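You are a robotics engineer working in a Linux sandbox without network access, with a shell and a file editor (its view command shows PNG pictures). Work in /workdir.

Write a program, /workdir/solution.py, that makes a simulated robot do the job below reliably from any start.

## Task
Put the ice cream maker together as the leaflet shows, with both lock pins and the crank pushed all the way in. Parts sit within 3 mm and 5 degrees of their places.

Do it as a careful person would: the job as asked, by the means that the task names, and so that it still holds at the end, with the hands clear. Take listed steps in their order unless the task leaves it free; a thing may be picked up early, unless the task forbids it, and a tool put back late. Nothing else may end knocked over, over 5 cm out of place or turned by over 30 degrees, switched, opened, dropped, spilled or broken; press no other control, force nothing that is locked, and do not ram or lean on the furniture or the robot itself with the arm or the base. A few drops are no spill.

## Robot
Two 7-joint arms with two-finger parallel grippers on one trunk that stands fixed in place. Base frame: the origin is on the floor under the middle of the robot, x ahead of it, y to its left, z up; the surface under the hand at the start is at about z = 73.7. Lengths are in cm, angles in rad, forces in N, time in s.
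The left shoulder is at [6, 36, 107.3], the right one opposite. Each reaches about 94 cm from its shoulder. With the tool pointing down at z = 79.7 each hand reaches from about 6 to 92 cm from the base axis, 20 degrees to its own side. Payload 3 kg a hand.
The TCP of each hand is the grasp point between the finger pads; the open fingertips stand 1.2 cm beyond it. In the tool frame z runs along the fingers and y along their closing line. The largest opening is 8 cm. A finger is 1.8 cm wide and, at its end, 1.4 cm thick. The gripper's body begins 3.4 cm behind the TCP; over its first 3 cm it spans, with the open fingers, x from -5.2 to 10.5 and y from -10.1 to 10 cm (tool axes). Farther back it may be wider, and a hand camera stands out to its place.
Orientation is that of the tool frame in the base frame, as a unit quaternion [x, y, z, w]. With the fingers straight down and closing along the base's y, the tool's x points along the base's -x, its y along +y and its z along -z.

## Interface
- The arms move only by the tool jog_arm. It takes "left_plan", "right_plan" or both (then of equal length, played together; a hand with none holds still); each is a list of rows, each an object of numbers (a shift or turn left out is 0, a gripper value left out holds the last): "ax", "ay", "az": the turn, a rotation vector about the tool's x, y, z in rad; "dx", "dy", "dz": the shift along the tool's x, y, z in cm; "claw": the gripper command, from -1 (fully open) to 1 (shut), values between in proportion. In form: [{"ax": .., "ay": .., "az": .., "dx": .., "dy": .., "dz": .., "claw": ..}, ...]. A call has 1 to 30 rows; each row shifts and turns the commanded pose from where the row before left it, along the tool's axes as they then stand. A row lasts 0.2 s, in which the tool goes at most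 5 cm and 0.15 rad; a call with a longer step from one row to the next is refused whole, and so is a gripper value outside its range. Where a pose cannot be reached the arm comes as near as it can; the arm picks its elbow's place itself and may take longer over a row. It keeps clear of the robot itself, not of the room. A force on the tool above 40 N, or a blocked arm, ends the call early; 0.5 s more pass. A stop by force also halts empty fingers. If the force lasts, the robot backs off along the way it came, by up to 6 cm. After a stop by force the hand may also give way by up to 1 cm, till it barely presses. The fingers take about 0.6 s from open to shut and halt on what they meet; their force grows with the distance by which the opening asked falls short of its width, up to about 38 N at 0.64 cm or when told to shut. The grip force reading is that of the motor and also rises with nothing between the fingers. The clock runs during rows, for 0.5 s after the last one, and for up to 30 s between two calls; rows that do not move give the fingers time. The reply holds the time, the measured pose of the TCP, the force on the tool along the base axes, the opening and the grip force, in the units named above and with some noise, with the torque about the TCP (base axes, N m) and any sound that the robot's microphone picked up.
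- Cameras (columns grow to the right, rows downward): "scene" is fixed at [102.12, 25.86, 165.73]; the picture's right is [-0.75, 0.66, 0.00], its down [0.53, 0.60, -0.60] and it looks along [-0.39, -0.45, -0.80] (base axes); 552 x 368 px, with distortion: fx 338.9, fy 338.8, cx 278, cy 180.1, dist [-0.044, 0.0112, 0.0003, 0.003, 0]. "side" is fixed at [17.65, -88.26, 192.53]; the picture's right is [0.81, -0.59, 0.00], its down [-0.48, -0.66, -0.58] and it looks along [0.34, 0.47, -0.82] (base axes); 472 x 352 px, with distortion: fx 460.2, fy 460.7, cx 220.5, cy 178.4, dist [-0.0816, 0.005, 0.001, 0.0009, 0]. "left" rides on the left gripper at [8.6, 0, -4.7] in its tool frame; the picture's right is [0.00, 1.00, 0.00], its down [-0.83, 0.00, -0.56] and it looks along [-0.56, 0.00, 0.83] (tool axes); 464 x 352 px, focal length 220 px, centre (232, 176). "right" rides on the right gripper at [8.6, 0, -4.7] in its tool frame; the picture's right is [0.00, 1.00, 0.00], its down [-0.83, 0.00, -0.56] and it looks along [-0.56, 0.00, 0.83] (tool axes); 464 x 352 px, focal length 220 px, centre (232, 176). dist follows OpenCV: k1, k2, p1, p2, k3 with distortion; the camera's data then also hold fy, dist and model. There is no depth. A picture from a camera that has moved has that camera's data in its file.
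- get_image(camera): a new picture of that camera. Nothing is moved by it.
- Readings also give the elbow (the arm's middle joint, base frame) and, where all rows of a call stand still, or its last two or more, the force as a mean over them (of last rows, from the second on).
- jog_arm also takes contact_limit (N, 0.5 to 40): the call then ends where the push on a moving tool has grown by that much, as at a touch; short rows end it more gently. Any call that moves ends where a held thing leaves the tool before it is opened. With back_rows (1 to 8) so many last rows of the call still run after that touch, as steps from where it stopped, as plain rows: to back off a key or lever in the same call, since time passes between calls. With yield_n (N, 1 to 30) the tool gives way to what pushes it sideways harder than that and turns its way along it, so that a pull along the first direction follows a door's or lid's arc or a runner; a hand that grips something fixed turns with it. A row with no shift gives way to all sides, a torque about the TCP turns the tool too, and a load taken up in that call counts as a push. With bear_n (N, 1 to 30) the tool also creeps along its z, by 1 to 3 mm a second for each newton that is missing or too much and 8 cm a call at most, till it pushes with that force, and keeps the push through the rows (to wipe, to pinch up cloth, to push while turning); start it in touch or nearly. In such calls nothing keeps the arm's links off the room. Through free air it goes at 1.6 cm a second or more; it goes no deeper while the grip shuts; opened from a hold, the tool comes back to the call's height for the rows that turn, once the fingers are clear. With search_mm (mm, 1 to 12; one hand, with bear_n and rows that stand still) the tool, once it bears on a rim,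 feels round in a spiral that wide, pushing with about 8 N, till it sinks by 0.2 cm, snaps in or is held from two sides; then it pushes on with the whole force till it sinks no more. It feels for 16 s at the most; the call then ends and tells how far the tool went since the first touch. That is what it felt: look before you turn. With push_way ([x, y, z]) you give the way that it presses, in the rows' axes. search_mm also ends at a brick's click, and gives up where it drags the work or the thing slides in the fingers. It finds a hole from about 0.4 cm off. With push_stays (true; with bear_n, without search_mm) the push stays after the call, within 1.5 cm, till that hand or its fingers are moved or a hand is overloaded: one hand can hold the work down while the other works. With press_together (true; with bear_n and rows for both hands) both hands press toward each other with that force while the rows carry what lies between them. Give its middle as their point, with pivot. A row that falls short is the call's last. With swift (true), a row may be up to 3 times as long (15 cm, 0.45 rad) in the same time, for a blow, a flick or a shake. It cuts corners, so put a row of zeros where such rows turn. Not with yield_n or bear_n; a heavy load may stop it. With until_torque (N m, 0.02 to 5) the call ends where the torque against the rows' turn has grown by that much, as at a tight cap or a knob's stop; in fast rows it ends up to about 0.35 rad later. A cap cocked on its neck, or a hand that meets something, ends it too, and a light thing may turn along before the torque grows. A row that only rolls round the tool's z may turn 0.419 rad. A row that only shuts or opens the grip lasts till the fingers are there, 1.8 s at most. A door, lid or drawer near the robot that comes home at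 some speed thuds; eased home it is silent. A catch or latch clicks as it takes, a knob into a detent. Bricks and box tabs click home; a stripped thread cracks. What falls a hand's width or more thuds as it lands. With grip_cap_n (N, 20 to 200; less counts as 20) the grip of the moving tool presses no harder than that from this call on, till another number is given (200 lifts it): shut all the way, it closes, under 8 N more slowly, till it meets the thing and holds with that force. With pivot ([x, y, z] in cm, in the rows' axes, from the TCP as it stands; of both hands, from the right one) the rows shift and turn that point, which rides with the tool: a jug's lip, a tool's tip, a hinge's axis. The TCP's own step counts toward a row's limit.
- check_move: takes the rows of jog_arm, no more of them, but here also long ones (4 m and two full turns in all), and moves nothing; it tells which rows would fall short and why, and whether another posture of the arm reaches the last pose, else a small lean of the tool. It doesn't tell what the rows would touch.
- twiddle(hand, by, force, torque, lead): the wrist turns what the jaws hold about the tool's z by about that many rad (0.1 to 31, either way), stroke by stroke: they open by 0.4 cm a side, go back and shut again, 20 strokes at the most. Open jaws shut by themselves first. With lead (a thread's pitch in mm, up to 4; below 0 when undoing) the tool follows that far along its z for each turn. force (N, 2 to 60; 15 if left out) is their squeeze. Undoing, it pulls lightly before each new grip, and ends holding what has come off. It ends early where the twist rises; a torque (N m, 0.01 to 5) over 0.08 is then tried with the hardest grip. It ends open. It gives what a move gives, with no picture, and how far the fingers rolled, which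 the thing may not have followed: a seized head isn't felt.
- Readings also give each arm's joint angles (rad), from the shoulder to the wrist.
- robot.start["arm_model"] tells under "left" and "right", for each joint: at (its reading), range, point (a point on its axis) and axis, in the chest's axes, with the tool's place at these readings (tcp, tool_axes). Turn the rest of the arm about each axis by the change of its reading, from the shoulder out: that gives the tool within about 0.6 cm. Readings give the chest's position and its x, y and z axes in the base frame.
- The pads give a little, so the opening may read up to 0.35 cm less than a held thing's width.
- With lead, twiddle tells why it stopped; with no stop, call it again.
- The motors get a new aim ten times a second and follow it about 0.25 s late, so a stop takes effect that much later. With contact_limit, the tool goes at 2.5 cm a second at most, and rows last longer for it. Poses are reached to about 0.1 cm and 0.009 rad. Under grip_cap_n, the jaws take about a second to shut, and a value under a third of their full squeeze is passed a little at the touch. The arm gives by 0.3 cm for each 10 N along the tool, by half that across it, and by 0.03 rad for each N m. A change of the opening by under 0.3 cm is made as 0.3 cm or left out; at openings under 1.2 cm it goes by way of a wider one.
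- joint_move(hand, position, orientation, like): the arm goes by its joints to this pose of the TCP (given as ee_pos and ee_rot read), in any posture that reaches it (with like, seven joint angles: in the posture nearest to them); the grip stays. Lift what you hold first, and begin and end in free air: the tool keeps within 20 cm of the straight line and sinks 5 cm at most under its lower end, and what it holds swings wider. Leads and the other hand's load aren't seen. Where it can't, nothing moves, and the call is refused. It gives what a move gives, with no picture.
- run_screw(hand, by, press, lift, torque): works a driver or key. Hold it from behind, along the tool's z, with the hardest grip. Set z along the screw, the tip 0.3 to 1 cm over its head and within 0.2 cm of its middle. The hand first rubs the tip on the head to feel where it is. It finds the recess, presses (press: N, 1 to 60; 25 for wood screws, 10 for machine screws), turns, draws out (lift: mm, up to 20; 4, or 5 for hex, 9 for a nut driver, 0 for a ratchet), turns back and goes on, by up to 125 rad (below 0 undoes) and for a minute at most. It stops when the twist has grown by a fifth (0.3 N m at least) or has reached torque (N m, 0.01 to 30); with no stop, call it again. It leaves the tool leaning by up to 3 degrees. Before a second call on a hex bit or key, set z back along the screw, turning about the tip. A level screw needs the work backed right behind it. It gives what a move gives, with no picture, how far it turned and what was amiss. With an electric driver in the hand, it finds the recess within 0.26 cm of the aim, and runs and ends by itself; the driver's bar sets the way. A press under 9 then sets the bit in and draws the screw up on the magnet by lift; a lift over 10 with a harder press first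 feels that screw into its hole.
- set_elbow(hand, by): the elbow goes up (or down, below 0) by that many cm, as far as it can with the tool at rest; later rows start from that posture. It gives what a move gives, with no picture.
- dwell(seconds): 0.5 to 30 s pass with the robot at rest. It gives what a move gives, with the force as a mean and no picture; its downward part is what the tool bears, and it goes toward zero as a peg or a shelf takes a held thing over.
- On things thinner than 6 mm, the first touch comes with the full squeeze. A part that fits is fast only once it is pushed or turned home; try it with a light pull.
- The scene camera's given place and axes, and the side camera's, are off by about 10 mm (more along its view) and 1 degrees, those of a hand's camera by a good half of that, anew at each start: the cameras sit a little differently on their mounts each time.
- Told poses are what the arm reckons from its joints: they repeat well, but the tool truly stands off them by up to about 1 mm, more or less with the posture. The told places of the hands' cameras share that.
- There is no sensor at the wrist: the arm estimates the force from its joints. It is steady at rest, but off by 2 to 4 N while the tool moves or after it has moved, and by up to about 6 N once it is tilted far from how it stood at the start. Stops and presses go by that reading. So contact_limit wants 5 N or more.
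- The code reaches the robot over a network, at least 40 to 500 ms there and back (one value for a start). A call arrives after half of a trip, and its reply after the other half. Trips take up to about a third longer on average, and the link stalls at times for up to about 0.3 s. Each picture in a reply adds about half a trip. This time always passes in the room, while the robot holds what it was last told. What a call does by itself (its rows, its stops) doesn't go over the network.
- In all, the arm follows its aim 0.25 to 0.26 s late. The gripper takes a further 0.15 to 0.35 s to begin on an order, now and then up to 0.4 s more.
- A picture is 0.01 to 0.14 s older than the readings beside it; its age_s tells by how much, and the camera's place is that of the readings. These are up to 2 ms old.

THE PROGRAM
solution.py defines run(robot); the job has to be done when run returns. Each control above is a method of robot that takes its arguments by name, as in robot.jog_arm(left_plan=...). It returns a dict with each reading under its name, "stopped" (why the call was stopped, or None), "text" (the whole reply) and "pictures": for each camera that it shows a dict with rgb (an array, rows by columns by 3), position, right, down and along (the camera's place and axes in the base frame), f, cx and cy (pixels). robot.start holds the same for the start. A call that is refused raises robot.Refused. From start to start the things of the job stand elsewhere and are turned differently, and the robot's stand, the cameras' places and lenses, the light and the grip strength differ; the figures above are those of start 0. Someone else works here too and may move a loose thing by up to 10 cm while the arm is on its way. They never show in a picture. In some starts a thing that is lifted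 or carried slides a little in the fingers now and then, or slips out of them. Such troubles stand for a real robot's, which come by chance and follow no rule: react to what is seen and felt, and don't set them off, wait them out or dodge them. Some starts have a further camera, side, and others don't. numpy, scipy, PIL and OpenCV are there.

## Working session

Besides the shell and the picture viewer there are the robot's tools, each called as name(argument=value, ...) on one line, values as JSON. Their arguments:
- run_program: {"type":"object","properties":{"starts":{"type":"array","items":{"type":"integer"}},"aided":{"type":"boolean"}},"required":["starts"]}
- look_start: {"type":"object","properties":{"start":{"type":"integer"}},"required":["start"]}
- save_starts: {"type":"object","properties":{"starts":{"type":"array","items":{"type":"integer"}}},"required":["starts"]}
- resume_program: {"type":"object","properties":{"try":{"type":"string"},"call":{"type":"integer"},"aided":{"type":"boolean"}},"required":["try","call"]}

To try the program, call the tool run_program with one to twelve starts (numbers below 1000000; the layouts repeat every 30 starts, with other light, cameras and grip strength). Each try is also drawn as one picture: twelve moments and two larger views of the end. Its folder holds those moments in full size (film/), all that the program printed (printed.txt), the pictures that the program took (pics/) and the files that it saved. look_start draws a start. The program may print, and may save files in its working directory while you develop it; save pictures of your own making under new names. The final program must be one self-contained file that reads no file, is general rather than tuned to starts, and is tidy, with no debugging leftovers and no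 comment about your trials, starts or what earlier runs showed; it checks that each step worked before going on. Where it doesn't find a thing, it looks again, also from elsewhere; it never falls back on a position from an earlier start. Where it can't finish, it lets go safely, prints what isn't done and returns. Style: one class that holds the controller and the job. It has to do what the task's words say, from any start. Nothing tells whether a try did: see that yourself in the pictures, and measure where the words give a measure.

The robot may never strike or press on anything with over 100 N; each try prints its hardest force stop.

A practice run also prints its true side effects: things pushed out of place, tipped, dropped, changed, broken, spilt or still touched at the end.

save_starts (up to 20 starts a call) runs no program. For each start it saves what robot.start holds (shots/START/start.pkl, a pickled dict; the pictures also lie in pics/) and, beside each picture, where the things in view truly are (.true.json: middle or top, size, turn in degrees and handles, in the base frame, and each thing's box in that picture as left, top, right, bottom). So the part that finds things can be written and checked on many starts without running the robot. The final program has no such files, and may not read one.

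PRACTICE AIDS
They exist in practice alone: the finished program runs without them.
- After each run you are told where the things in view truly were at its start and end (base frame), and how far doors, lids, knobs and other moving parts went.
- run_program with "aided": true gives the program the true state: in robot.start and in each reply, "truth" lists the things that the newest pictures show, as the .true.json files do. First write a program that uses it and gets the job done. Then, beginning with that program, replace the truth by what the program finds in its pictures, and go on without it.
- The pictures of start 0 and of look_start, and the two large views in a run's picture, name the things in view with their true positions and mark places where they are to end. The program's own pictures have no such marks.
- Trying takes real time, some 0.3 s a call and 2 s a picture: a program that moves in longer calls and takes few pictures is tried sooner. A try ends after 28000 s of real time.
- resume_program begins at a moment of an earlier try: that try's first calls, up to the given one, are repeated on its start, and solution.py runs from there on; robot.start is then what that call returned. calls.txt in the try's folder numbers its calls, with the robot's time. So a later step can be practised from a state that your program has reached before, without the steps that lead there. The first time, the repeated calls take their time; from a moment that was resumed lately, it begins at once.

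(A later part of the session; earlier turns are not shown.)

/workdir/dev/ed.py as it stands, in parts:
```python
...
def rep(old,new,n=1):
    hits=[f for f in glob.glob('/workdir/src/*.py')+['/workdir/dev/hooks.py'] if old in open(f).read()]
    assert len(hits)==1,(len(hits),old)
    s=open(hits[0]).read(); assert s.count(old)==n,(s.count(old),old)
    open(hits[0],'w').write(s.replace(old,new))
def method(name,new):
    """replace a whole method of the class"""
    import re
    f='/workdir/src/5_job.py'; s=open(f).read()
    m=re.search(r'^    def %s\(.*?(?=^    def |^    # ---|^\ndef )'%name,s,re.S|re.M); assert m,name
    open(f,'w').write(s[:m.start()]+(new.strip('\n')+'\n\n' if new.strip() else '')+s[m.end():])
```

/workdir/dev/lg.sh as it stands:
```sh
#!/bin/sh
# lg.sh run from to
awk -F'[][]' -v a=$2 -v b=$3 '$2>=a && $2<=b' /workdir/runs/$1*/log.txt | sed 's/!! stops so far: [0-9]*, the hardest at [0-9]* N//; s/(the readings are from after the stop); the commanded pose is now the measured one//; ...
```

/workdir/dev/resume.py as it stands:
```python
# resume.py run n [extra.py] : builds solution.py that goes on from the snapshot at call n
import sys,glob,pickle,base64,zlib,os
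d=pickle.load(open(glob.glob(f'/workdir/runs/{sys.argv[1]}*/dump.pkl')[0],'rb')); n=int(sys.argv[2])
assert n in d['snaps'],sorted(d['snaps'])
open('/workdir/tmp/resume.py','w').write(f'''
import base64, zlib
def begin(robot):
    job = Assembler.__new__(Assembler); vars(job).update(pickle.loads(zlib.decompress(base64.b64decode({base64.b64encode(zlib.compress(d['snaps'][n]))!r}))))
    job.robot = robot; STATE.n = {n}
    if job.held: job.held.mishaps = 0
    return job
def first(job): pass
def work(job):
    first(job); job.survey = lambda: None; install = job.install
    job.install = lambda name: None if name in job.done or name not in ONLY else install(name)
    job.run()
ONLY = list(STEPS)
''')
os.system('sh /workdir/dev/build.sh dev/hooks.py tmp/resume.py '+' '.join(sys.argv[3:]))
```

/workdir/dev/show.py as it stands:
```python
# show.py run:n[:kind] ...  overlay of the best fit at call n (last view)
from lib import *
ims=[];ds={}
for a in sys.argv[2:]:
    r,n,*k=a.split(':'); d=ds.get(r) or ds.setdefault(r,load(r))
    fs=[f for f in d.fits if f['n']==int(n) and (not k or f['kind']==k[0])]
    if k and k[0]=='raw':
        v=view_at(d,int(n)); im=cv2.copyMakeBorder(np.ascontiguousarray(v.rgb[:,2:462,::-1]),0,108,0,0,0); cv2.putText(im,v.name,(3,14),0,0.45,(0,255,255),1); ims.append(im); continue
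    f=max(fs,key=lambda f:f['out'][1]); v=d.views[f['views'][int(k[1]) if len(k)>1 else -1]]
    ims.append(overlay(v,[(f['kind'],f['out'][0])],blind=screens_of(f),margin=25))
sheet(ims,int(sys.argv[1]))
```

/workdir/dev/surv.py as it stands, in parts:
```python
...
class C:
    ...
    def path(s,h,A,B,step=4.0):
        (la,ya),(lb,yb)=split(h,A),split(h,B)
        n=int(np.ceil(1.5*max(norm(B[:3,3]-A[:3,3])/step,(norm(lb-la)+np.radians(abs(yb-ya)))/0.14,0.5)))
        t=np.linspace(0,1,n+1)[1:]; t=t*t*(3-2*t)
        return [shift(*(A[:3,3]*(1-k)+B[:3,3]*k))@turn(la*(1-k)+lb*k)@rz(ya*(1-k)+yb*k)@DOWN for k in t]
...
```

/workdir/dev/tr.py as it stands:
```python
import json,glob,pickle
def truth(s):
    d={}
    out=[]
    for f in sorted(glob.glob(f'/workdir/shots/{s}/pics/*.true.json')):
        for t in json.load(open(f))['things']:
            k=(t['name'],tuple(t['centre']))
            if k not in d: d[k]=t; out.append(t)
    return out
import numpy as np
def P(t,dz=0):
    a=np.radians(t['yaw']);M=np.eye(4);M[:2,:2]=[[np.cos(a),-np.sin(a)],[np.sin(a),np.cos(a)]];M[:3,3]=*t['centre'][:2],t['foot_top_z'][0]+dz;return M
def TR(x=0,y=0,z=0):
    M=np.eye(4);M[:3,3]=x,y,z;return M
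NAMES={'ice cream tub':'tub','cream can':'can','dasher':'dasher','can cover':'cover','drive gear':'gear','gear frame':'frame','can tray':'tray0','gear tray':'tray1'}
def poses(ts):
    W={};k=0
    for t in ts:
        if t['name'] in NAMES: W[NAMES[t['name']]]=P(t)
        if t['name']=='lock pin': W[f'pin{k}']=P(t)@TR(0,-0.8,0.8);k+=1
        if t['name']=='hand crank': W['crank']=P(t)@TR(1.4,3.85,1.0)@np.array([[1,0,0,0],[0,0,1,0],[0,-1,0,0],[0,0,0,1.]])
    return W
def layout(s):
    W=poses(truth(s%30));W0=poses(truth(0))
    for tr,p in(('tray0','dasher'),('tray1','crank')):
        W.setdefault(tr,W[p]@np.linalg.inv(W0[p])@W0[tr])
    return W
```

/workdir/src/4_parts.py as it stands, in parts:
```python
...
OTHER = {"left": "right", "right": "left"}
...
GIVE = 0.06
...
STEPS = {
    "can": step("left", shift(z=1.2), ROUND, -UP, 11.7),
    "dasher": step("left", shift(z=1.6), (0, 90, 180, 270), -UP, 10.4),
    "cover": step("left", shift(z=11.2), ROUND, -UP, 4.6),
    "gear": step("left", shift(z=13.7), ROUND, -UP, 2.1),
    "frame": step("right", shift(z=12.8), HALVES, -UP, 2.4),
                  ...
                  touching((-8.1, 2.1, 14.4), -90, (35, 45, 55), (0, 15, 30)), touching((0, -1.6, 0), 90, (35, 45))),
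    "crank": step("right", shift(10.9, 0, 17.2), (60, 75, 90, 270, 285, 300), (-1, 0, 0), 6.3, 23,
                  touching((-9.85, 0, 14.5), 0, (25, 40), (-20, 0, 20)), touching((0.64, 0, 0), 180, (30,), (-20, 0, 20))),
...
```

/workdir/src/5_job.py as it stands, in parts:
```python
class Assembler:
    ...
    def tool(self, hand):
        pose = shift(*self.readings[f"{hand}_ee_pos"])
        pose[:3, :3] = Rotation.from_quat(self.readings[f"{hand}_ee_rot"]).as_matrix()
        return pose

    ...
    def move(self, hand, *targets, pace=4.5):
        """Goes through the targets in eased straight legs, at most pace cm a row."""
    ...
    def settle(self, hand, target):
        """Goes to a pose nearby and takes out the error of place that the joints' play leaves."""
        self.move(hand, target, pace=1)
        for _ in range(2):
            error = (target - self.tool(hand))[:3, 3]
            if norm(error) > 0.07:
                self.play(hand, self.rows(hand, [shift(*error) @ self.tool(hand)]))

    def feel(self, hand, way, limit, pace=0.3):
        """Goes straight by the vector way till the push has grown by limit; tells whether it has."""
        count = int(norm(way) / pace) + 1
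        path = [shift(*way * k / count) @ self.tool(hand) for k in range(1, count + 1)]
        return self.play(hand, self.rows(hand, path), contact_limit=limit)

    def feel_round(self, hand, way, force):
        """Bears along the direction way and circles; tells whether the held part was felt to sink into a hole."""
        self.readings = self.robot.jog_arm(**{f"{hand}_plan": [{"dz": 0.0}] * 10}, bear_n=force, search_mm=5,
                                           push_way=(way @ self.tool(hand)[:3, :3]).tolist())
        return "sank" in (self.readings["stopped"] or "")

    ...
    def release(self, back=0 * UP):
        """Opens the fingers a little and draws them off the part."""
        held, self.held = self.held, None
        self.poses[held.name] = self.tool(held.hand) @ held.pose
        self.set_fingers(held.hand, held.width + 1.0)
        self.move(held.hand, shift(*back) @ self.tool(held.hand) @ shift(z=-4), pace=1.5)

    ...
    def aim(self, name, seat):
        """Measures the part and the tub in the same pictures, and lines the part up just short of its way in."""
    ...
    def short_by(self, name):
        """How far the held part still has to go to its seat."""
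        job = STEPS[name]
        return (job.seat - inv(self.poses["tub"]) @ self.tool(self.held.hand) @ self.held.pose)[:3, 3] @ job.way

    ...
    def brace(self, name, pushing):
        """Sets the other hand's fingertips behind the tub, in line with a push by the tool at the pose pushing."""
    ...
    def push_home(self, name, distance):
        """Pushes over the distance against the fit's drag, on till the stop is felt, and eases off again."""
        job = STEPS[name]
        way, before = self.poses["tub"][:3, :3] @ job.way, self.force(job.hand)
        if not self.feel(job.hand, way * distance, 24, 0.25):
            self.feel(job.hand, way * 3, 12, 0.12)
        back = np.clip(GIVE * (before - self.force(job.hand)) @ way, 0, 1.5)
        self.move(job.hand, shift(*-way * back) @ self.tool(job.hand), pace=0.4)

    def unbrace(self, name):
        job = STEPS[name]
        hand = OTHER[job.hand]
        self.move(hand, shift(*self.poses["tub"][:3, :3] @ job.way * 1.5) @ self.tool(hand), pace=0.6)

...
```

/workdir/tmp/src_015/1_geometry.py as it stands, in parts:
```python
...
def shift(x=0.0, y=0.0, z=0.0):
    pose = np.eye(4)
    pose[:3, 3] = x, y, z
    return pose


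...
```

```bash
cd /workdir; sed -n 234,286p src/5_job.py; ls runs | tail -20; sh dev/lg.sh 022_start191 578 760 250 | grep -E "push|ATTEMPT|PRINT|release|INSPECT|held|unbrace" | head -60
```

```text
                if name not in (*left_out, *TRAY.values(), self.held and self.held.name)]

    def look_at(self, hand, point, distance=26):
        """Two pictures of a point from the left and the right of the arm's line to it."""
        self.park(OTHER[hand])
        views, bearing = [], heading(point - self.shoulders[hand])
        for aside in (-25, 25):
            tools = [self.raised(hand, looking(point, bearing + aside, slant, distance * farther))
                     for slant, farther in ((25, 1), (35, 1), (42, 1.15), (48, 1.4), (55, 1.8))]
            self.travel(hand, tools[np.argmin(self.strain(hand, tools) + np.arange(5))])
            views.append(self.picture(hand))
        return views

    def refit(self, name, views, spread, starts=None, sure=False):
        """Fits a thing from its last pose or from given ones, and keeps the result if the views confirm it."""
        shape, screens = SHAPES[kind_of(name)], self.screens(name)
        if name == "tub":
            spread = (*spread[:3], 0, 0, spread[5])
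            if "frame" in self.done:
                shape, screens = SHAPES["framed tub"], self.screens("tub", "frame")
        fits = []
        for start in [self.poses[name]] if starts is None else starts:
            middle = transform(start, shape.middle)
            coarse = [shrunk(view, shape.grain * view.f / norm(view.pose[:3, 3] - middle)) for view in views]
            fits.append(fit(shape, start, coarse, shift(*middle), spread, screens, 7 if len(views) < 3 else 5))
        pose, share = max(fits, key=lambda result: result[1], default=(None, 0))
        confirmed = share > SURE[kind_of(name)] * (1 if sure else 0.8)
        if confirmed:
            self.place(name, pose)
        return confirmed

    def place(self, name, pose):
        """Notes a thing's pose; the tub stands level, and what sits in it goes with it."""
        if name == "tub":
            pose = shift(*transform(pose, 12 * UP) - 12 * UP) @ rz(heading(pose[:, 0]))
            for part in self.riders():
                self.poses[part] = pose @ inv(self.poses["tub"]) @ self.poses[part]
        self.poses[name] = pose

    def riders(self):
        return [name for name in STEPS if name in self.poses and self.seat_error(name)[1] < 1.5]

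    def seat_guesses(self, name):
        """Poses that a part may have in its seat or a little short of it."""
        job = STEPS[name]
        angles = {"dasher": range(0, 90, 15), "frame": HALVES, "crank": range(-96, 97, 6)}.get(name, [0])
        return [self.poses["tub"] @ job.seat @ shift(*-job.way * short) @ turn(job.way * np.radians(angle))
                for short, angle in product((0, 0.8, 1.6, 2.4) if job.braces else (0,), angles)]

    def seek(self, name, views, low=(35, -80), high=(105, 80), sure=False):
        """Searches a patch of the table for a thing; one that was seen before may have fallen over or into its seat."""
        kind = kind_of(name)
        floor = self.table + (0 if kind in ("tub", "tray") else 0.45)
015_start185
015_start186
015_start187
015_start188
015_start189
016_start181
016_start182
016_start183
016_start184
016_start185
016_start186
016_start188
016_start200
017_start183
017_start197
017_start200
020_start191
020_start200
021_start191
022_start191
[578] ATTEMPT crank t=1201.2
[613] held crank n=31 v=1 share 0.50 moved 0.11 err [ 0.07 0.13 -0.16] yaw -0.5 tilt 85.7/19 inhand [-5.7 0.04 2.54]
[616] held crank n=1 v=1 share 0.40 moved 0.31 err [ 0.15 0.06 -0.04] yaw -0.5 tilt 86.6/5 inhand [-5.5 0.02 2.78]
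[618] release short 1.26
[619] . r set_down>release>set_fingers 1 t 1288.9 [61.3 3.48 75.01] F [ 2. -2. 5.] w 1.89 0.1 
[620] . r set_down>release>move 4 t 1290.5 [59.72 3.01 78.55] F [-2. -1. 1.] w 1.92 0.0 
[626] ATTEMPT crank t=1302.3
[642] held crank n=1 v=1 share 0.56 moved 0.03 err [ 0.03 -0.04 -0.06] yaw -0.7 tilt 91.8/2 inhand [-1.45 0.27 1.26]
[644] . r push_in>brace>park>travel>move 14 t 1336.8 [ 71.65 -18.15 96.35] F [-4. -1. 2.] w 0.76 36.7 
[646] . l push_in>brace>set_fingers 1 t 1339.1 [ 38.02 41.98 111.06] F [ 2. -1. -3.] w 0.0 26.4 
[647] . l push_in>brace>travel>move 19 t 1343.8 [53.42 30.69 91.19] F [ 4. 1. -2.] w 0.0 25.6 
[649] . l push_in>brace>move 3 t 1346.0 [53.76 30.51 88.13] F [ 4. -2. -2.] w 0.0 26.2 
[650] . l push_in>brace>settle>move 2 t 1347.2 [54.37 29.66 88.25] F [ 2. -1. -2.] w 0.0 26.3 
[651] . l push_in>brace>settle 1 t 1348.2 [54.34 29.65 88.14] F [ 2. -2. -2.] w 0.0 25.5 
[652] . r push_in>aim>travel>move 26 t 1354.2 [74.32 1.91 94.83] F [-1. -1. 1.] w 0.76 37.0 
[653] held crank n=31 v=1 share 0.55 moved 0.38 err [ 0.11 0.12 -0.04] yaw 0.4 tilt 88.5/2 inhand [-1.61 0.26 1.31]
[654] . r push_in>aim>move 3 t 1356.6 [69.13 8.02 94.91] F [-2. -2. 0.] w 0.76 36.6 
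[655] held crank n=1 v=1 share 0.44 moved 0.12 err [ 0.11 0.12 -0.09] yaw -0.5 tilt 90.1/1 inhand [-1.64 0.37 1.34]
[656] . r push_in>aim>move 4 t 1359.3 [71.53 5.35 90.9 ] F [-1. 1. 2.] w 0.76 37.2 
[657] held crank n=1 v=1 share 0.43 moved 0.20 err [ 0.26 0.22 -0.21] yaw -0.6 tilt 89.1/1 inhand [-1.83 0.3 1.32]
[658] . r push_in>aim>settle>move 1 t 1360.8 [71.06 5.65 91.05] F [ 2. 0. -0.] w 0.76 37.4 
[659] . r push_in>aim>settle 1 t 1361.8 [71.16 5.56 90.99] F [1. 1. 1.] w 0.76 36.3 
[660] . r push_in>feel 30 t 1368.6 [70.02 6.76 90.97] F [ 2. -6. 2.] w 0.76 36.7 {'cl': 17} Fo [ 2. -3. -3.] [54.2, 29.88, 88.08] !! stopped in row 30 (right hand): the force on the tool changed by as much as was asked; the commanded pose now lies on
[661] . r <lambda>>push_in>feel_round 10 t 1376.5 [68.94 7.71 91.29] F [ 1. -6. -1.] w 0.76 37.3 {'bear_n': 23, 'search_mm': 5, 'push_way': [0.0009961311552758043, 0.9999966194919253, 0.002401817529090913]} Fo [ 2. -1. -5.] [54.08, 30.14, 88.07] !! t
[662] . r push_in>push_home>feel 16 t 1379.8 [68.39 8.32 91.69] F [ 1. -6. -1.] w 0.76 37.3 {'cl': 24} Fo [ 4. -1. -3.] [53.81, 30.63, 88.01] !! stopped in row 12 (right hand): the force on the tool changed by as much as was asked; the commanded pose
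[663] . r push_in>push_home>move 1 t 1380.8 [68.41 8.32 91.69] F [ 1. -6. -1.] w 0.76 36.9 Fo [ 3. -2. -4.] [53.81, 30.68, 88.01] 
[664] . l push_in>unbrace>move 4 t 1382.4 [52.9 31.82 87.99] F [ 2. -1. -2.] w 0.0 26.0 Fo [ 1. -6. -1.] [68.41, 8.32, 91.69] 
[664] release short 3.20
[665] . r push_in>release>set_fingers 1 t 1384.2 [68.54 8.1 91.57] F [ 1. -7. 0.] w 1.84 3.0 Fo [ 2. -1. -2.] [52.91, 31.79, 87.99] 
[666] . r push_in>release>move 5 t 1386.0 [67.93 7.09 95.55] F [-1. 0. 3.] w 1.76 0.0 Fo [ 2. -0. -2.] [52.89, 31.83, 87.99] 
[671] INSPECT crank False [3.21 0.81 6.14] [ 3.2 -0.33 0.79]
[677] ATTEMPT crank t=1417.8
[699] PRINT crank: the crank is nowhere to be seen
[705] ATTEMPT crank t=1521.5
[727] PRINT crank: the crank is nowhere to be seen
[733] ATTEMPT crank t=1626.9
[755] PRINT crank: the crank is nowhere to be seen
```

```bash
cd /workdir; sh dev/lg.sh 022_start191 660 662 700; cat dev/lib.py | head -75; cd dev; python3 show.py 2 022_start191:657:crank 022_start191:669:raw 022_start191:671:raw 022_start191:642:crank
```

```text
[660] . r push_in>feel 30 t 1368.6 [70.02 6.76 90.97] F [ 2. -6. 2.] w 0.76 36.7 {'cl': 17} Fo [ 2. -3. -3.] [54.2, 29.88, 88.08] !! stopped in row 30 (right hand): the force on the tool changed by as much as was asked; the commanded pose now lies on the row's line, as far along as the tool got
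[661] . r <lambda>>push_in>feel_round 10 t 1376.5 [68.94 7.71 91.29] F [ 1. -6. -1.] w 0.76 37.3 {'bear_n': 23, 'search_mm': 5, 'push_way': [0.0009961311552758043, 0.9999966194919253, 0.002401817529090913]} Fo [ 2. -1. -5.] [54.08, 30.14, 88.07] !! the right tool went since the first touch: [-1.08, 0.96, 0.3] | stopped in row 10 (right hand): it sank and bears again, or is held from two sides; the commanded pose is now the measured one
[662] . r push_in>push_home>feel 16 t 1379.8 [68.39 8.32 91.69] F [ 1. -6. -1.] w 0.76 37.3 {'cl': 24} Fo [ 4. -1. -3.] [53.81, 30.63, 88.01] !! stopped in row 12 (right hand): the force on the tool changed by as much as was asked; the commanded pose now lies on the row's line, as far along as the tool got
import sys,glob,json,pickle,time,os
sys.path.insert(0,'/workdir/dev')
for _f in sorted(glob.glob('/workdir/src/[0-9]_*.py')): exec(compile(open(_f).read(),_f,'exec'))
import tr
np.set_printoptions(suppress=True,precision=2,linewidth=200)
def loadpic(f):
    c=json.load(open(f.replace('.png','.json'))); c['rgb']=cv2.imread(f)[:,:,::-1].copy(); return c
def runviews(run,h,skip0=False,n=99):
    fs=[f for f in sorted(glob.glob(f'/workdir/runs/{run}/pics/*{h}.png')) if not(skip0 and '/000_' in f)][:n]
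    vs=[make_view(loadpic(f),8.0) for f in fs]
    cf=f'/workdir/tmp/cal2_{run}_{h}.pkl'
    if not os.path.exists(cf): pickle.dump(calibrate(vs),open(cf,'wb'))
    C,cloud=pickle.load(open(cf,'rb'))
    for v,f in zip(vs,fs): v.pose=v.told@C; v.name=os.path.basename(f)[:-4]
    return vs,cloud
def overlay(view,items,size=460,margin=12,blind=(),dots=True,gamma=1.3):
    P=[visible_marks(SHAPES[k],p,view.pose[:3,3],np.concatenate([view.blind,*blind]))[0] for k,p in items]
    uv=[project(view,p) for p in P]; a=np.concatenate(uv); a=a[in_picture(view,a,0)]
    if not len(a): return np.zeros((size,size,3),'u1')
    c=(a.min(0)+a.max(0))/2; w=(a.max(0)-a.min(0)).max()+2*margin; s=size/w
    A=np.array([[s,0,size/2-s*c[0]],[0,s,size/2-s*c[1]]])
    im=cv2.warpAffine(np.ascontiguousarray(view.rgb[:,:,::-1]),A,(size,size),flags=cv2.INTER_CUBIC)
    im=(255*(im/255)**(1/gamma)).astype('u1')
    if dots:
        for u,col in zip(uv,[(255,255,0),(255,0,255),(0,255,255)]*9):
            for p in u@A[:,:2].T+A[:,2]:
                if abs(p).max()<5000: cv2.circle(im,tuple(np.round(p*16).astype(int)),12,col,-1,cv2.LINE_AA,4)
    cv2.putText(im,getattr(view,'name',''),(3,14),0,0.45,(0,255,255),1)
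    return im
def sheet(ims,cols,out='/workdir/tmp/a.png'):
    ims=list(ims)
    while len(ims)%cols: ims.append(ims[0]*0)
    cv2.imwrite(out,np.vstack([np.hstack(ims[i:i+cols]) for i in range(0,len(ims),cols)]))
def kind(n): return n.rstrip('01')
def err(A,B):
    return np.r_[A[:3,3]-B[:3,3],np.degrees(rotvec(A@inv(B)))]
def closest(vs,k,p,n,maxd=45):
    m=transform(p,SHAPES[k].middle)
    ok=[v for v in vs if in_picture(v,project(v,transform(p,SHAPES[k].cloud))).mean()>0.9 and project(v,m)[1]<260 and norm(v.pose[:3,3]-m)<maxd]
    ok=sorted(ok,key=lambda v:norm(v.pose[:3,3]-m)); out=[]
    for v in ok:
        if all(norm(v.pose[:3,3]-o.pose[:3,3])>3 for o in out): out.append(v)
    return out[:n]
def logtruth(run):
    return tr.poses(list({(t['name'],tuple(t['centre'])):t for l in pickle.load(open(f'/workdir/runs/{run}/log.pkl','rb')) for t in l['truth']}.values()))
def load(run):
    d=pickle.load(open(glob.glob(f'/workdir/runs/{run}*/dump.pkl')[0],'rb'))
    vs=[]
    for v in d['views']:
        v=SimpleNamespace(**v); v.rgb=cv2.imdecode(v.rgb,1); v.smooth=cv2.GaussianBlur(v.rgb.astype(np.float32),(0,0),0.6); vs.append(v)
    d['views']=vs
    return SimpleNamespace(**d)
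def view_at(d,n): return next(v for v in d.views if int(v.name)>=n)
TN = {'ice cream tub': 'tub', 'cream can': 'can', 'dasher': 'dasher', 'can cover': 'cover', 'drive gear': 'gear', 'gear frame': 'frame', 'can tray': 'tray', 'gear tray': 'tray', 'lock pin': 'pin', 'hand crank': 'crank'}
def versus(kind,pose,views):
    c=transform(pose,SHAPES[kind].middle); ts=[t for v in views[::-1] for t in v.truth or [] if TN.get(t['name'])==kind]
    if not ts: return np.full(3,np.nan),None
    t=min(ts,key=lambda t:norm(c-t['centre'])); return c-t['centre'],t
def screens_of(f):
    if f['by']=='fit_from': return []
    mine=min([n for n in f['world'] if kind_of(n)==f['kind']],key=lambda n:norm((f['world'][n]-f['pose'])[:3,3]),default=None)
    return [transform(p,SHAPES[kind_of(n)].triangles) for n,p in f['world'].items() if n!=mine and n!=f['held'] and kind_of(n)!='tray']
def best_fits(d,k):
    g={}
    for f in d.fits:
        if f['kind']==k: g.setdefault((f['n'],tuple(f['views']),tuple(f['spread'])),[]).append(f)
    return [(fs[0] if fs[0]['by']=='fit_from' else max(fs,key=lambda f:f['out'][1])) for fs in g.values()]
def replay(d,f,pose=None):
    vs=[d.views[i] for i in f['views']]
    p,s=fit(SHAPES[f['kind']],f['pose'] if pose is None else pose,vs,f['axes'],f['spread'],screens_of(f),f['reach'])
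    return p,s,versus(f['kind'],p,vs)[0]
```

View /workdir/tmp/a.png

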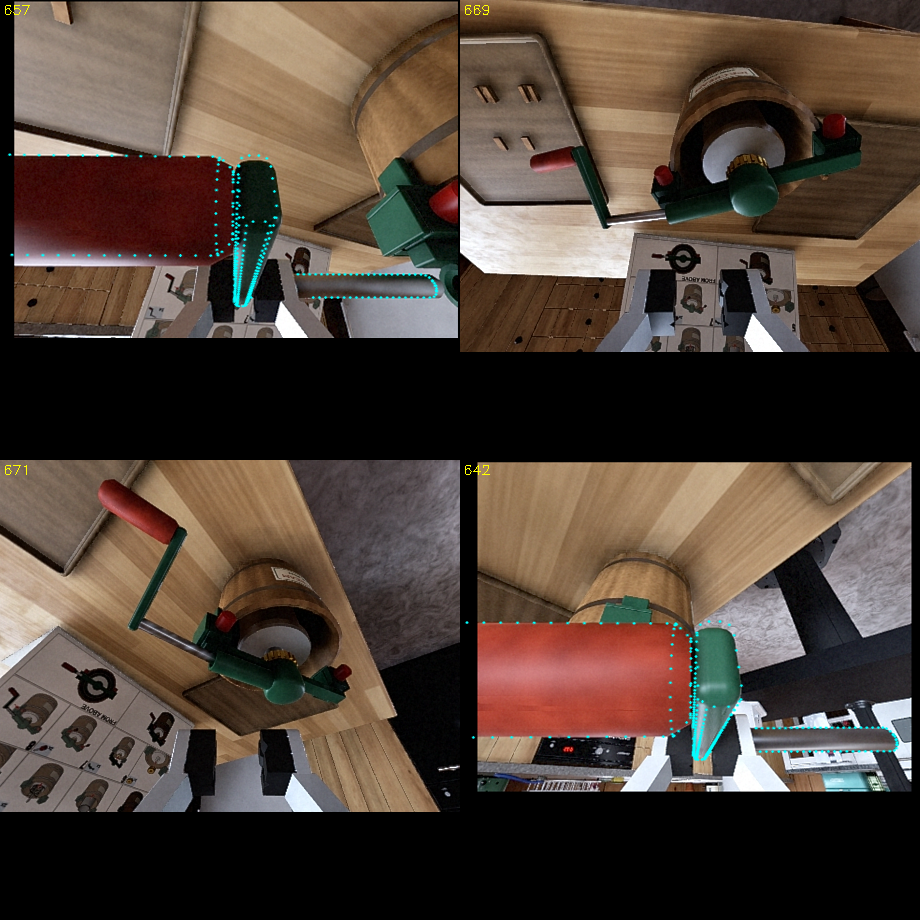

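```bash
cd /workdir; cat dev/drag.py; python3 dev/drag.py crank 016 017 020 022; python3 dev/drag.py pin 016 017 020 021 022; cat runs/022_start191/printed.txt | tail -30 | cut -c1-250
```

```text
import re,glob,sys,numpy as np
for f in sorted(sum((glob.glob(f'/workdir/runs/{a}*/log.txt') for a in sys.argv[2:]),[])):
    name='crank';out=[];p0=None
    for l in open(f):
        m=re.search(r'ATTEMPT (.*) t=',l)
        if m: name=m[1]
        if not name.startswith(sys.argv[1]): continue
        m=re.match(r'\[(\d+)\]\s+\. r (\S+) (\d+) t [\d.]+ \[([^\]]*)\] F \[([^\]]*)\]',l)
        if m:
            p,F=(np.array(m[i].split(),float) for i in (4,5))
            if 'aim>settle' in m[2]: p0,F0=p,F; first=True
            elif re.search('push_in>feel|push_home>feel',m[2]) and p0 is not None:
                if first: w=(p-p0)*[1,1,0]; w/=np.linalg.norm(w); out.append('||'); first=False
                s=re.search(r'stopped in row (\d+)',l); side=np.cross([0,0,1],w)
                out.append(f"{'R' if 'round' in m[2] else ''}{(p-p0)@w:.1f}/z{(p-p0)[2]:.1f}:{-(F-F0)@w:.0f},{(F-F0)@side:.0f},{(F-F0)[2]:.0f}"+(f'!{s[1]}/{m[3]}' if s else ''))
        m=re.search(r'INSPECT .* (True|False) \[\s*(\S+)',l)
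        if m: out.append(m[1][0]+m[2])
    if out: print(f.split('/')[3][:3],f.split('/')[3][-3:],*out)
016 181 || 1.5/z-0.0:9,1,0 6.6/z-0.0:11,1,0 7.2/z0.0:5,0,1!16/25 T0.14 T-0.05
016 182 || 1.5/z0.1:11,1,0 6.6/z0.1:14,2,3 7.2/z0.3:4,1,0!13/25 T0.06 T0.02
016 184 || 1.5/z0.1:9,-0,2 6.8/z-0.0:12,-0,3 7.0/z0.1:4,-1,2!12/25 T0.01 T-0.02
016 185 || 1.4/z0.1:12,1,3 6.7/z0.1:15,1,3 7.1/z0.2:7,2,-1!13/26 T-0.06 T-0.1
016 186 || 1.6/z0.1:7,2,2 6.8/z0.0:7,0,2 6.9/z0.1:1,1,1!10/25 T-0.08 T-0.14
016 188 || 1.6/z0.1:13,3,3 6.7/z0.0:14,-0,4 7.0/z0.1:4,-2,2!11/25 T-0.01 T-0.04
017 183 || 1.7/z0.1:-2,-2,3!23/23 R4.0/z0.8:-1,-1,-1!10/10 6.2/z1.1:12,2,0 7.6/z1.2:3,-1,-1!20/26 T0.11 T-0.06
020 191 || 1.3/z0.1:2,-1,-0!22/23 R1.8/z0.2:4,0,-2!10/10 || 1.1/z0.1:3,1,4!19/23 R1.5/z0.2:8,4,2
022 191 || 1.7/z-0.0:6,4,1!30/30 R3.1/z0.3:5,5,-2!10/10 3.9/z0.7:5,5,-2!12/16 F3.21
016 181 || 1.9/z0.0:6,-0,2 3.7/z0.0:6,-2,1 4.7/z0.0:-2,-2,0!13/25 T-0.11 || 1.0/z-0.1:0,0,1!14/17 || 1.8/z0.1:8,-1,3 3.5/z0.1:14,1,5 3.7/z0.1:2,1,2!4/25 F0.51 2.4/z-0.3:3,-0,-2 3.4/z-0.3:-1,-1,-0!12/25 T0.13
016 182 || 1.9/z0.1:3,-1,1 3.7/z0.1:2,-2,0 4.4/z0.1:-2,-4,0!11/26 T0.03 || 2.0/z0.1:5,-3,2 3.7/z0.1:4,-1,2 4.4/z0.1:0,-1,1!10/26 T-0.06
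016 184 || 1.8/z0.0:8,0,1 3.7/z-0.0:8,0,1 4.5/z-0.0:1,-2,2!11/26 T-0.1 || 2.0/z0.1:7,0,0 3.7/z0.1:9,1,2 4.3/z0.1:1,1,0!8/26 T0.16
016 185 || 1.8/z0.1:8,-0,2 3.8/z0.1:7,0,1 4.4/z0.1:1,1,1!9/25 T-0.08 || 1.9/z0.0:6,-1,2 3.6/z0.0:6,-2,0 4.1/z0.0:2,1,0!8/25 T0.05
016 186 || 2.0/z0.1:3,-0,2 3.7/z0.1:4,3,2 4.3/z0.1:0,0,2!9/25 T0. || 1.8/z0.1:9,2,1 3.8/z0.0:7,5,2 4.5/z0.1:0,4,-4!11/25 T0.02
016 188 || 1.8/z0.1:8,-1,0 3.8/z0.1:6,-0,0 4.5/z0.1:1,0,-1!11/26 T-0.03 || 1.8/z0.0:6,2,3 3.7/z0.0:8,1,3 4.5/z0.1:1,0,1!11/26 T0.04
017 183 || 1.1/z-0.0:-1,-0,0!18/23 R5.1/z-0.3:0,-1,-1!10/10 5.1/z-0.3:4,0,1 5.6/z-0.3:1,-3,-3!10/25 T-0.15 || 1.0/z-0.0:0,-1,0!16/23 R4.6/z-0.0:2,-0,0!10/10 4.6/z-0.0:4,-1,1 5.1/z-0.0:1,-1,0!8/25 T0.1
020 191 || 1.9/z-0.1:9,-2,-1 3.7/z-0.0:7,-2,-1 4.7/z-0.1:-3,-5,-3!12/25 T-0.05 || 2.1/z-0.0:3,-1,1 3.7/z-0.1:3,1,2 4.4/z-0.0:1,3,0!9/25 T-0.01
[699] crank: the crank is nowhere to be seen
[727] crank: the crank is nowhere to be seen
[755] crank: the crank is nowhere to be seen
[783] crank: the crank is nowhere to be seen
[811] crank: the crank is nowhere to be seen
[839] crank: the crank is nowhere to be seen
[839] Stopped: the crank could not be fitted. Not done: crank
cpu 483 pics 95 done 7
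```

```bash
cd /workdir; for r in runs/016* runs/017* runs/020* runs/022*; do echo $r; grep "held crank" $r/log.txt | sed 's/  */ /g' | cut -c1-130; done; cat dev/heldset.py dev/heldtest.py
```

```text
runs/016_start181
[447] held crank n=46 v=1 share 0.42 moved 0.26 err [ 0.11 0.08 -0.17] yaw 0.7 tilt 89.5/0 inhand [-1.68 0.34 1.35]
[457] held crank n=1 v=1 share 0.43 moved 0.02 err [ 0.16 0.11 -0.14] yaw 0.1 tilt 89.1/1 inhand [-1.7 0.33 1.35]
[459] held crank n=1 v=1 share 0.42 moved 0.03 err [ 0.18 0.13 -0.13] yaw -0.2 tilt 89.5/1 inhand [-1.72 0.31 1.34]
[461] held crank n=1 v=1 share 0.46 moved 0.09 err [ 0.08 0.15 -0.17] yaw -0.4 tilt 89.5/1 inhand [-1.7 0.4 1.34]
runs/016_start182
[342] held crank n=1 v=1 share 0.53 moved 0.07 err [-0.09 0.06 -0.06] yaw -0.5 tilt 89.8/0 inhand [-1.63 0.28 0.63]
[351] held crank n=1 v=1 share 0.52 moved 0.01 err [-0.08 -0.04 -0.07] yaw 0.2 tilt 89.9/0 inhand [-1.63 0.29 0.62]
[353] held crank n=1 v=1 share 0.54 moved 0.00 err [-0.06 0.01 -0.03] yaw 0.2 tilt 90.3/1 inhand [-1.63 0.29 0.62]
[355] held crank n=1 v=1 share 0.52 moved 0.01 err [-0.12 -0. -0.09] yaw 0.2 tilt 89.7/1 inhand [-1.63 0.3 0.62]
runs/016_start183
runs/016_start184
[337] held crank n=46 v=1 share 0.43 moved 0.35 err [0.13 0.06 0. ] yaw -0.4 tilt 89.9/0 inhand [-1.5 0.37 1.29]
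[348] held crank n=1 v=1 share 0.42 moved 0.04 err [-0.01 0.14 -0.09] yaw -0.4 tilt 90.7/1 inhand [-1.52 0.37 1.33]
[350] held crank n=1 v=1 share 0.42 moved 0.03 err [ 0.08 0.13 -0.09] yaw 0.0 tilt 90.5/2 inhand [-1.54 0.38 1.31]
[352] held crank n=1 v=1 share 0.40 moved 0.06 err [ 0.02 0.11 -0.07] yaw 0.2 tilt 89.8/1 inhand [-1.57 0.38 1.26]
runs/016_start185
[360] held crank n=46 v=1 share 0.43 moved 0.23 err [ 0.24 0.08 -0.15] yaw -0.6 tilt 89.9/1 inhand [-1.61 0.37 1.42]
[370] held crank n=1 v=1 share 0.45 moved 0.06 err [ 0.09 0.12 -0.08] yaw 0.5 tilt 89.4/1 inhand [-1.6 0.43 1.41]
[372] held crank n=1 v=1 share 0.48 moved 0.01 err [ 0.08 0.22 -0.1 ] yaw 0.3 tilt 89.5/1 inhand [-1.6 0.44 1.42]
[374] held crank n=1 v=1 share 0.45 moved 0.01 err [ 0.11 0.18 -0.14] yaw -0.2 tilt 89.5/0 inhand [-1.61 0.45 1.42]
runs/016_start186
[337] held crank n=1 v=1 share 0.52 moved 0.14 err [ 0.02 0.05 -0.17] yaw -0.3 tilt 89.7/0 inhand [-1.77 0.32 0.72]
[348] held crank n=1 v=1 share 0.44 moved 0.03 err [-0. 0.08 -0.06] yaw -0.5 tilt 90.4/1 inhand [-1.76 0.32 0.74]
[350] held crank n=1 v=1 share 0.48 moved 0.01 err [-0.04 0.12 -0.11] yaw -0.7 tilt 90.4/0 inhand [-1.76 0.32 0.74]
[352] held crank n=1 v=1 share 0.47 moved 0.02 err [-0. 0.02 -0.12] yaw -0.1 tilt 89.7/0 inhand [-1.76 0.31 0.72]
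runs/016_start188
[460] held crank n=1 v=1 share 0.51 moved 0.11 err [ 0.05 0.02 -0.19] yaw 0.2 tilt 90.0/0 inhand [-1.67 0.34 0.8 ]
[471] held crank n=1 v=1 share 0.51 moved 0.01 err [-0.03 0.1 -0.09] yaw 0.0 tilt 89.8/0 inhand [-1.67 0.34 0.79]
[473] held crank n=1 v=1 share 0.50 moved 0.00 err [ 0.04 0.06 -0.11] yaw -0.1 tilt 89.7/1 inhand [-1.67 0.35 0.79]
[475] held crank n=1 v=1 share 0.51 moved 0.08 err [ 0.05 0.08 -0.09] yaw -0.0 tilt 88.2/2 inhand [-1.69 0.35 0.72]
runs/016_start200
runs/017_start183
[453] held crank n=46 v=1 share 0.45 moved 0.12 err [ 0.32 0.01 -0.23] yaw -0.3 tilt 86.8/1 inhand [-1.99 0.39 0.94]
[463] held crank n=1 v=1 share 0.46 moved 0.33 err [-0.09 0.04 -0.18] yaw -0.0 tilt 93.7/4 inhand [-1.71 0.35 1.12]
[465] held crank n=1 v=1 share 0.51 moved 0.02 err [ 0. 0.06 -0.22] yaw -0.3 tilt 90.2/1 inhand [-1.71 0.34 1.13]
[467] held crank n=1 v=1 share 0.48 moved 0.04 err [-0.07 0.02 -0.16] yaw -0.3 tilt 88.4/2 inhand [-1.69 0.34 1.1 ]
runs/017_start197
runs/017_start200
runs/020_start191
[480] held crank n=46 v=1 share 0.44 moved 0.08 err [ 0.03 0.05 -0.05] yaw 0.1 tilt 89.3/0 inhand [-1.77 0.35 0.74]
[491] held crank n=1 v=1 share 0.39 moved 0.20 err [ 0.14 0.18 -0.19] yaw 0.2 tilt 88.3/1 inhand [-1.97 0.34 0.78]
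[493] held crank n=1 v=1 share 0.48 moved 0.09 err [ 0.08 0.05 -0.11] yaw -0.2 tilt 91.3/3 inhand [-1.91 0.31 0.83]
[495] held crank n=1 v=1 share 0.43 moved 0.15 err [ 0.11 0.12 -0.11] yaw -0.7 tilt 89.3/1 inhand [-1.91 0.34 0.69]
[522] held crank n=1 v=1 share 0.35 moved 0.27 err [0.19 0.07 0.28] yaw 0.1 tilt 92.7/10 inhand [-1.8 0.31 0.93]
[524] held crank n=1 v=1 share 0.36 moved 0.36 err [0.29 0.15 0. ] yaw -1.0 tilt 92.4/8 inhand [-1.86 0.3 1.29]
[526] held crank n=1 v=1 share 0.37 moved 0.12 err [0.18 0.1 0.03] yaw -1.2 tilt 90.3/5 inhand [-1.74 0.31 1.28]
runs/020_start200
runs/022_start191
[613] held crank n=31 v=1 share 0.50 moved 0.11 err [ 0.07 0.13 -0.16] yaw -0.5 tilt 85.7/19 inhand [-5.7 0.04 2.54]
[616] held crank n=1 v=1 share 0.40 moved 0.31 err [ 0.15 0.06 -0.04] yaw -0.5 tilt 86.6/5 inhand [-5.5 0.02 2.78]
[642] held crank n=1 v=1 share 0.56 moved 0.03 err [ 0.03 -0.04 -0.06] yaw -0.7 tilt 91.8/2 inhand [-1.45 0.27 1.26]
[653] held crank n=31 v=1 share 0.55 moved 0.38 err [ 0.11 0.12 -0.04] yaw 0.4 tilt 88.5/2 inhand [-1.61 0.26 1.31]
[655] held crank n=1 v=1 share 0.44 moved 0.12 err [ 0.11 0.12 -0.09] yaw -0.5 tilt 90.1/1 inhand [-1.64 0.37 1.34]
[657] held crank n=1 v=1 share 0.43 moved 0.20 err [ 0.26 0.22 -0.21] yaw -0.6 tilt 89.1/1 inhand [-1.83 0.3 1.32]
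from lib import *
import re
out=[]
for r in sorted(glob.glob('/workdir/runs/0[12]*/dump.pkl')):
    run=r.split('/')[-2]
    if run[:3]<'015': continue
    d=load(run); L=open(r.replace('dump.pkl','log.txt')).read()
    picks=[int(n) for n in re.findall(r'\[(\d+)\]\s+grip ',L)]
    logged={int(n):np.array(p.split(),float) for n,p in re.findall(r'\[(\d+)\]\s+held .*inhand \[([^\]]*)\]',L)}
    g={}
    for f in d.fits:
        if f['by']=='fit_from' or (f['held'] and kind_of(f['held'])==f['kind'] and f['n'] in logged): g.setdefault(f['n'],[]).append(f)
    seqs={}
    for n,fs in g.items():
        v=d.views[fs[0]['views'][0]]; v.blind=v.blind[:2*len(FINGER.triangles)]; v.smooth=None
        old=min(fs,key=lambda f:norm((inv(v.tool)@f['out'][0])[:3,3]-logged[n]))['out']
        seqs.setdefault(max(p for p in picks if p<n),[]).append(dict(n=n,kind=fs[0]['kind'],view=v,start=inv(v.tool)@fs[0]['pose'],old=old,run=run))
    out+=list(seqs.values())
pickle.dump(out,open('/workdir/tmp/held.pkl','wb')); print(len(out),sum(map(len,out)))
from lib import *
S=pickle.load(open('/workdir/tmp/held.pkl','rb')); kinds=sys.argv[1].split(','); kick=float(sys.argv[2]) if len(sys.argv)>2 else 0
def tilt(k,p):
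    return min(between(p[:3,1],UP),between(-p[:3,1],UP)) if k=='crank' else between(p[:3,2],UP)
if os.environ.get("G"): SHAPES["toothed gear"]=shape_of(gear_solids()[:1],0.25)
rng=np.random.default_rng(1); ims=[]
for k in kinds:
    E=[];bad=[];t=time.time()
    for seq in S:
        if seq[0]["kind"]!=k or seq[0]["run"]=="017_start197": continue
        j=Assembler.__new__(Assembler); j.held=SimpleNamespace(name=k,hand='left',pose=seq[0]['start'],share=0.6)
        for i,s in enumerate(seq):
            v=SimpleNamespace(**vars(s['view'])); v.smooth=smoothed(v.rgb); j.picture=lambda h:v
            if kick and i==1: j.held.pose=shift(*rng.normal(0,kick*np.array([0.3,0.03,0.4])))@turn(np.radians(rng.normal(0,kick*np.array([1,7,2]))))@j.held.pose
            g=[]
            if i==0 and k=='frame' and abs(j.held.pose[1,2])>0.3: g=[shift(*-transform(j.held.pose,4.1*UP))@j.held.pose@shift(z=4.1) @ rx(tip) @ shift(z=-4.1) for tip in range(-32, 33, 4)]
            j.see_held(g); p=v.tool@j.held.pose
            e,tt=versus(k,p,[v]); eo,_=versus(k,s['old'][0],[v])
            if tt is None or norm(eo)>4: continue
            E.append([norm(eo),norm(e),abs(tilt(k,s['old'][0])-tt['tilt']),abs(tilt(k,p)-tt['tilt']),s['old'][1],j.held.share])
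            if norm(e)>0.45 or E[-1][3]>4 and k!='pin':
                bad.append(f"{s['run'][:3]}/{s['run'][-3:]}:{s['n']} {norm(e):.2f} {E[-1][3]:.0f} s{j.held.share:.2f}")
                v.blind=s['view'].blind; v.name=bad[-1]; ims.append(overlay(v,[(k,p)],size=340))
    E=np.array(E); print(k,len(E),'med',np.median(E,0),'p95',np.percentile(E[:,:4],95,0),'>.45',(E[:,:2]>0.45).sum(0),f'{time.time()-t:.0f}s',bad[:10],flush=True)
if ims: sheet(ims[::max(1,len(ims)//8)][:8],4)
```

```bash
cd /workdir; cat dev/ed.py; cat > tmp/e.py <<'EOF'
import sys; sys.path.insert(0,'dev')
from ed import *
rep('''for short, angle in product((0, 0.8, 1.6, 2.4) if job.braces else (0,), angles)]''','''for short, angle in product(np.arange(0, job.run, 0.8) if job.braces else [0], angles)]''')
rep('''in its seat or a little short of it''','''in its seat or on its way in''')
rep('''self.feel(job.hand, way * distance, 24, 0.25)''','''self.feel(job.hand, way * distance, 30, 0.25)''')
method('feel_round','''    def feel_round(self, hand, way, force):
        """Bears along the direction way and circles, so that the held part sinks into a hole nearby."""
        self.readings = self.robot.jog_arm(**{f"{hand}_plan": [{"dz": 0.0}] * 10}, bear_n=force, search_mm=5,
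                                           push_way=(way @ self.tool(hand)[:3, :3]).tolist())
''')
method('push_in','''    def start_in(self, name):
        """Gets the held part's tip into its hole. A tight fit feels like a rim; only a harder push tells them apart."""
        job, hand = STEPS[name], self.held.hand
        way, start, backing = self.poses["tub"][:3, :3] @ job.way, self.tool(hand), self.tool(OTHER[hand])
        if not self.feel(hand, way * (1.5 + GIVE * 0.7 * job.force), 0.7 * job.force, 0.1):
            return
        self.feel_round(hand, way, job.force)
        # Both hands give way at a stop, which leaves the tub leaning.
        depth = (self.tool(hand) - start - self.tool(OTHER[hand]) + backing)[:3, 3] @ way - 0.4
        self.settle(hand, shift(*depth * way) @ start)
        self.move(OTHER[hand], backing, pace=0.5)
        if depth < 1.4 and self.feel(hand, way * (1.6 - depth + GIVE * job.force), job.force, 0.1):
            self.move(hand, shift(*-way) @ start, pace=0.5)
            raise RuntimeError(f"the {name} missed its hole")

    def push_in(self, name, seat):
        self.brace(name, self.poses["tub"] @ seat @ inv(self.held.pose))
        self.aim(name, seat)
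        self.start_in(name)
        self.push_home(name, max(self.short_by(name), 0.1))
        self.unbrace(name)
        self.release(-self.poses["tub"][:3, :3] @ STEPS[name].way)
''')
EOF
python3 tmp/e.py; sed -i 's/(-1, 0, 0), 6.3, 23,/(-1, 0, 0), 6.3, 27,/' src/4_parts.py; python3 dev/resume.py 022_start191 677; grep -n "^ *578\|^ *677" runs/022_start191/calls.txt | cut -c1-100
```

```text
import glob
def rep(old,new,n=1):
    hits=[f for f in glob.glob('/workdir/src/*.py')+['/workdir/dev/hooks.py'] if old in open(f).read()]
    assert len(hits)==1,(len(hits),old)
    s=open(hits[0]).read(); assert s.count(old)==n,(s.count(old),old)
    open(hits[0],'w').write(s.replace(old,new))
def method(name,new):
    """replace a whole method of the class"""
    import re
    f='/workdir/src/5_job.py'; s=open(f).read()
    m=re.search(r'^    def %s\(.*?(?=^    def |^    # ---|^\ndef )'%name,s,re.S|re.M); assert m,name
    open(f,'w').write(s[:m.start()]+(new.strip('\n')+'\n\n' if new.strip() else '')+s[m.end():])
1483 solution.py
578:578 1201.5 s get_image
677:677 1418.0 s get_image
```

resume_program(try="022_start191", call=677, aided=true)

```text
start 191: the program ran to its end; ended at 1783 s after 125 calls; force stops 0; side effects: none; picture: runs/023_start191/film.png
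truly, at the start (base frame, cm): ice cream tub middle [77.6, 18.4, 80.6], turned -144.0 degrees; cream can middle [59.2, 53.8, 79.0], turned -8.0 degrees; dasher middle [63.6, 40.7, 80.7], turned -79.0 degrees; can cover middle [76.7, 56.8, 74.9], turned 83.0 degrees; drive gear middle [77.9, 43.4, 74.2], turned -79.0 degrees; gear frame middle [90.1, -16.5, 76.3], turned 163.0 degrees; lock pin middle [65.7, -6.4, 74.4], turned -71.0 degrees; lock pin middle [67.6, -12.1, 74.4], turned -71.0 degrees; hand crank middle [73.8, -15.1, 74.6], turned -71.0 degrees; can tray middle [69.8, 48.5, 74.5], turned -79.0 degrees; gear tray middle [76.7, -11.7, 73.8], turned -71.0 degrees
truly, at the end (base frame, cm): ice cream tub middle [60.3, 20.6, 80.6], turned -60.0 degrees; cream can middle [60.4, 20.6, 79.6], turned -1.0 degrees; can cover middle [60.4, 20.6, 85.5], turned 50.0 degrees; drive gear middle [60.3, 20.6, 87.3], turned -115.0 degrees; gear frame middle [60.3, 20.7, 88.7], turned -60.0 degrees; lock pin middle [63.5, 13.2, 87.0], turned -61.0 degrees; lock pin middle [55.4, 27.2, 87.0], turned -60.0 degrees; hand crank middle [64.9, 12.4, 86.3], turned -59.0 degrees
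[784] crank: the right arm did not get where it should
[787] crank: the right arm did not get where it should
[790] crank: the right arm did not get where it should
[793] crank: the right arm did not get where it should
[796] crank: the right arm did not get where it should
[799] crank: the right arm did not get where it should
[799] Stopped: the crank could not be fitted. Not done: crank
cpu 129 pics 21 done 7
```

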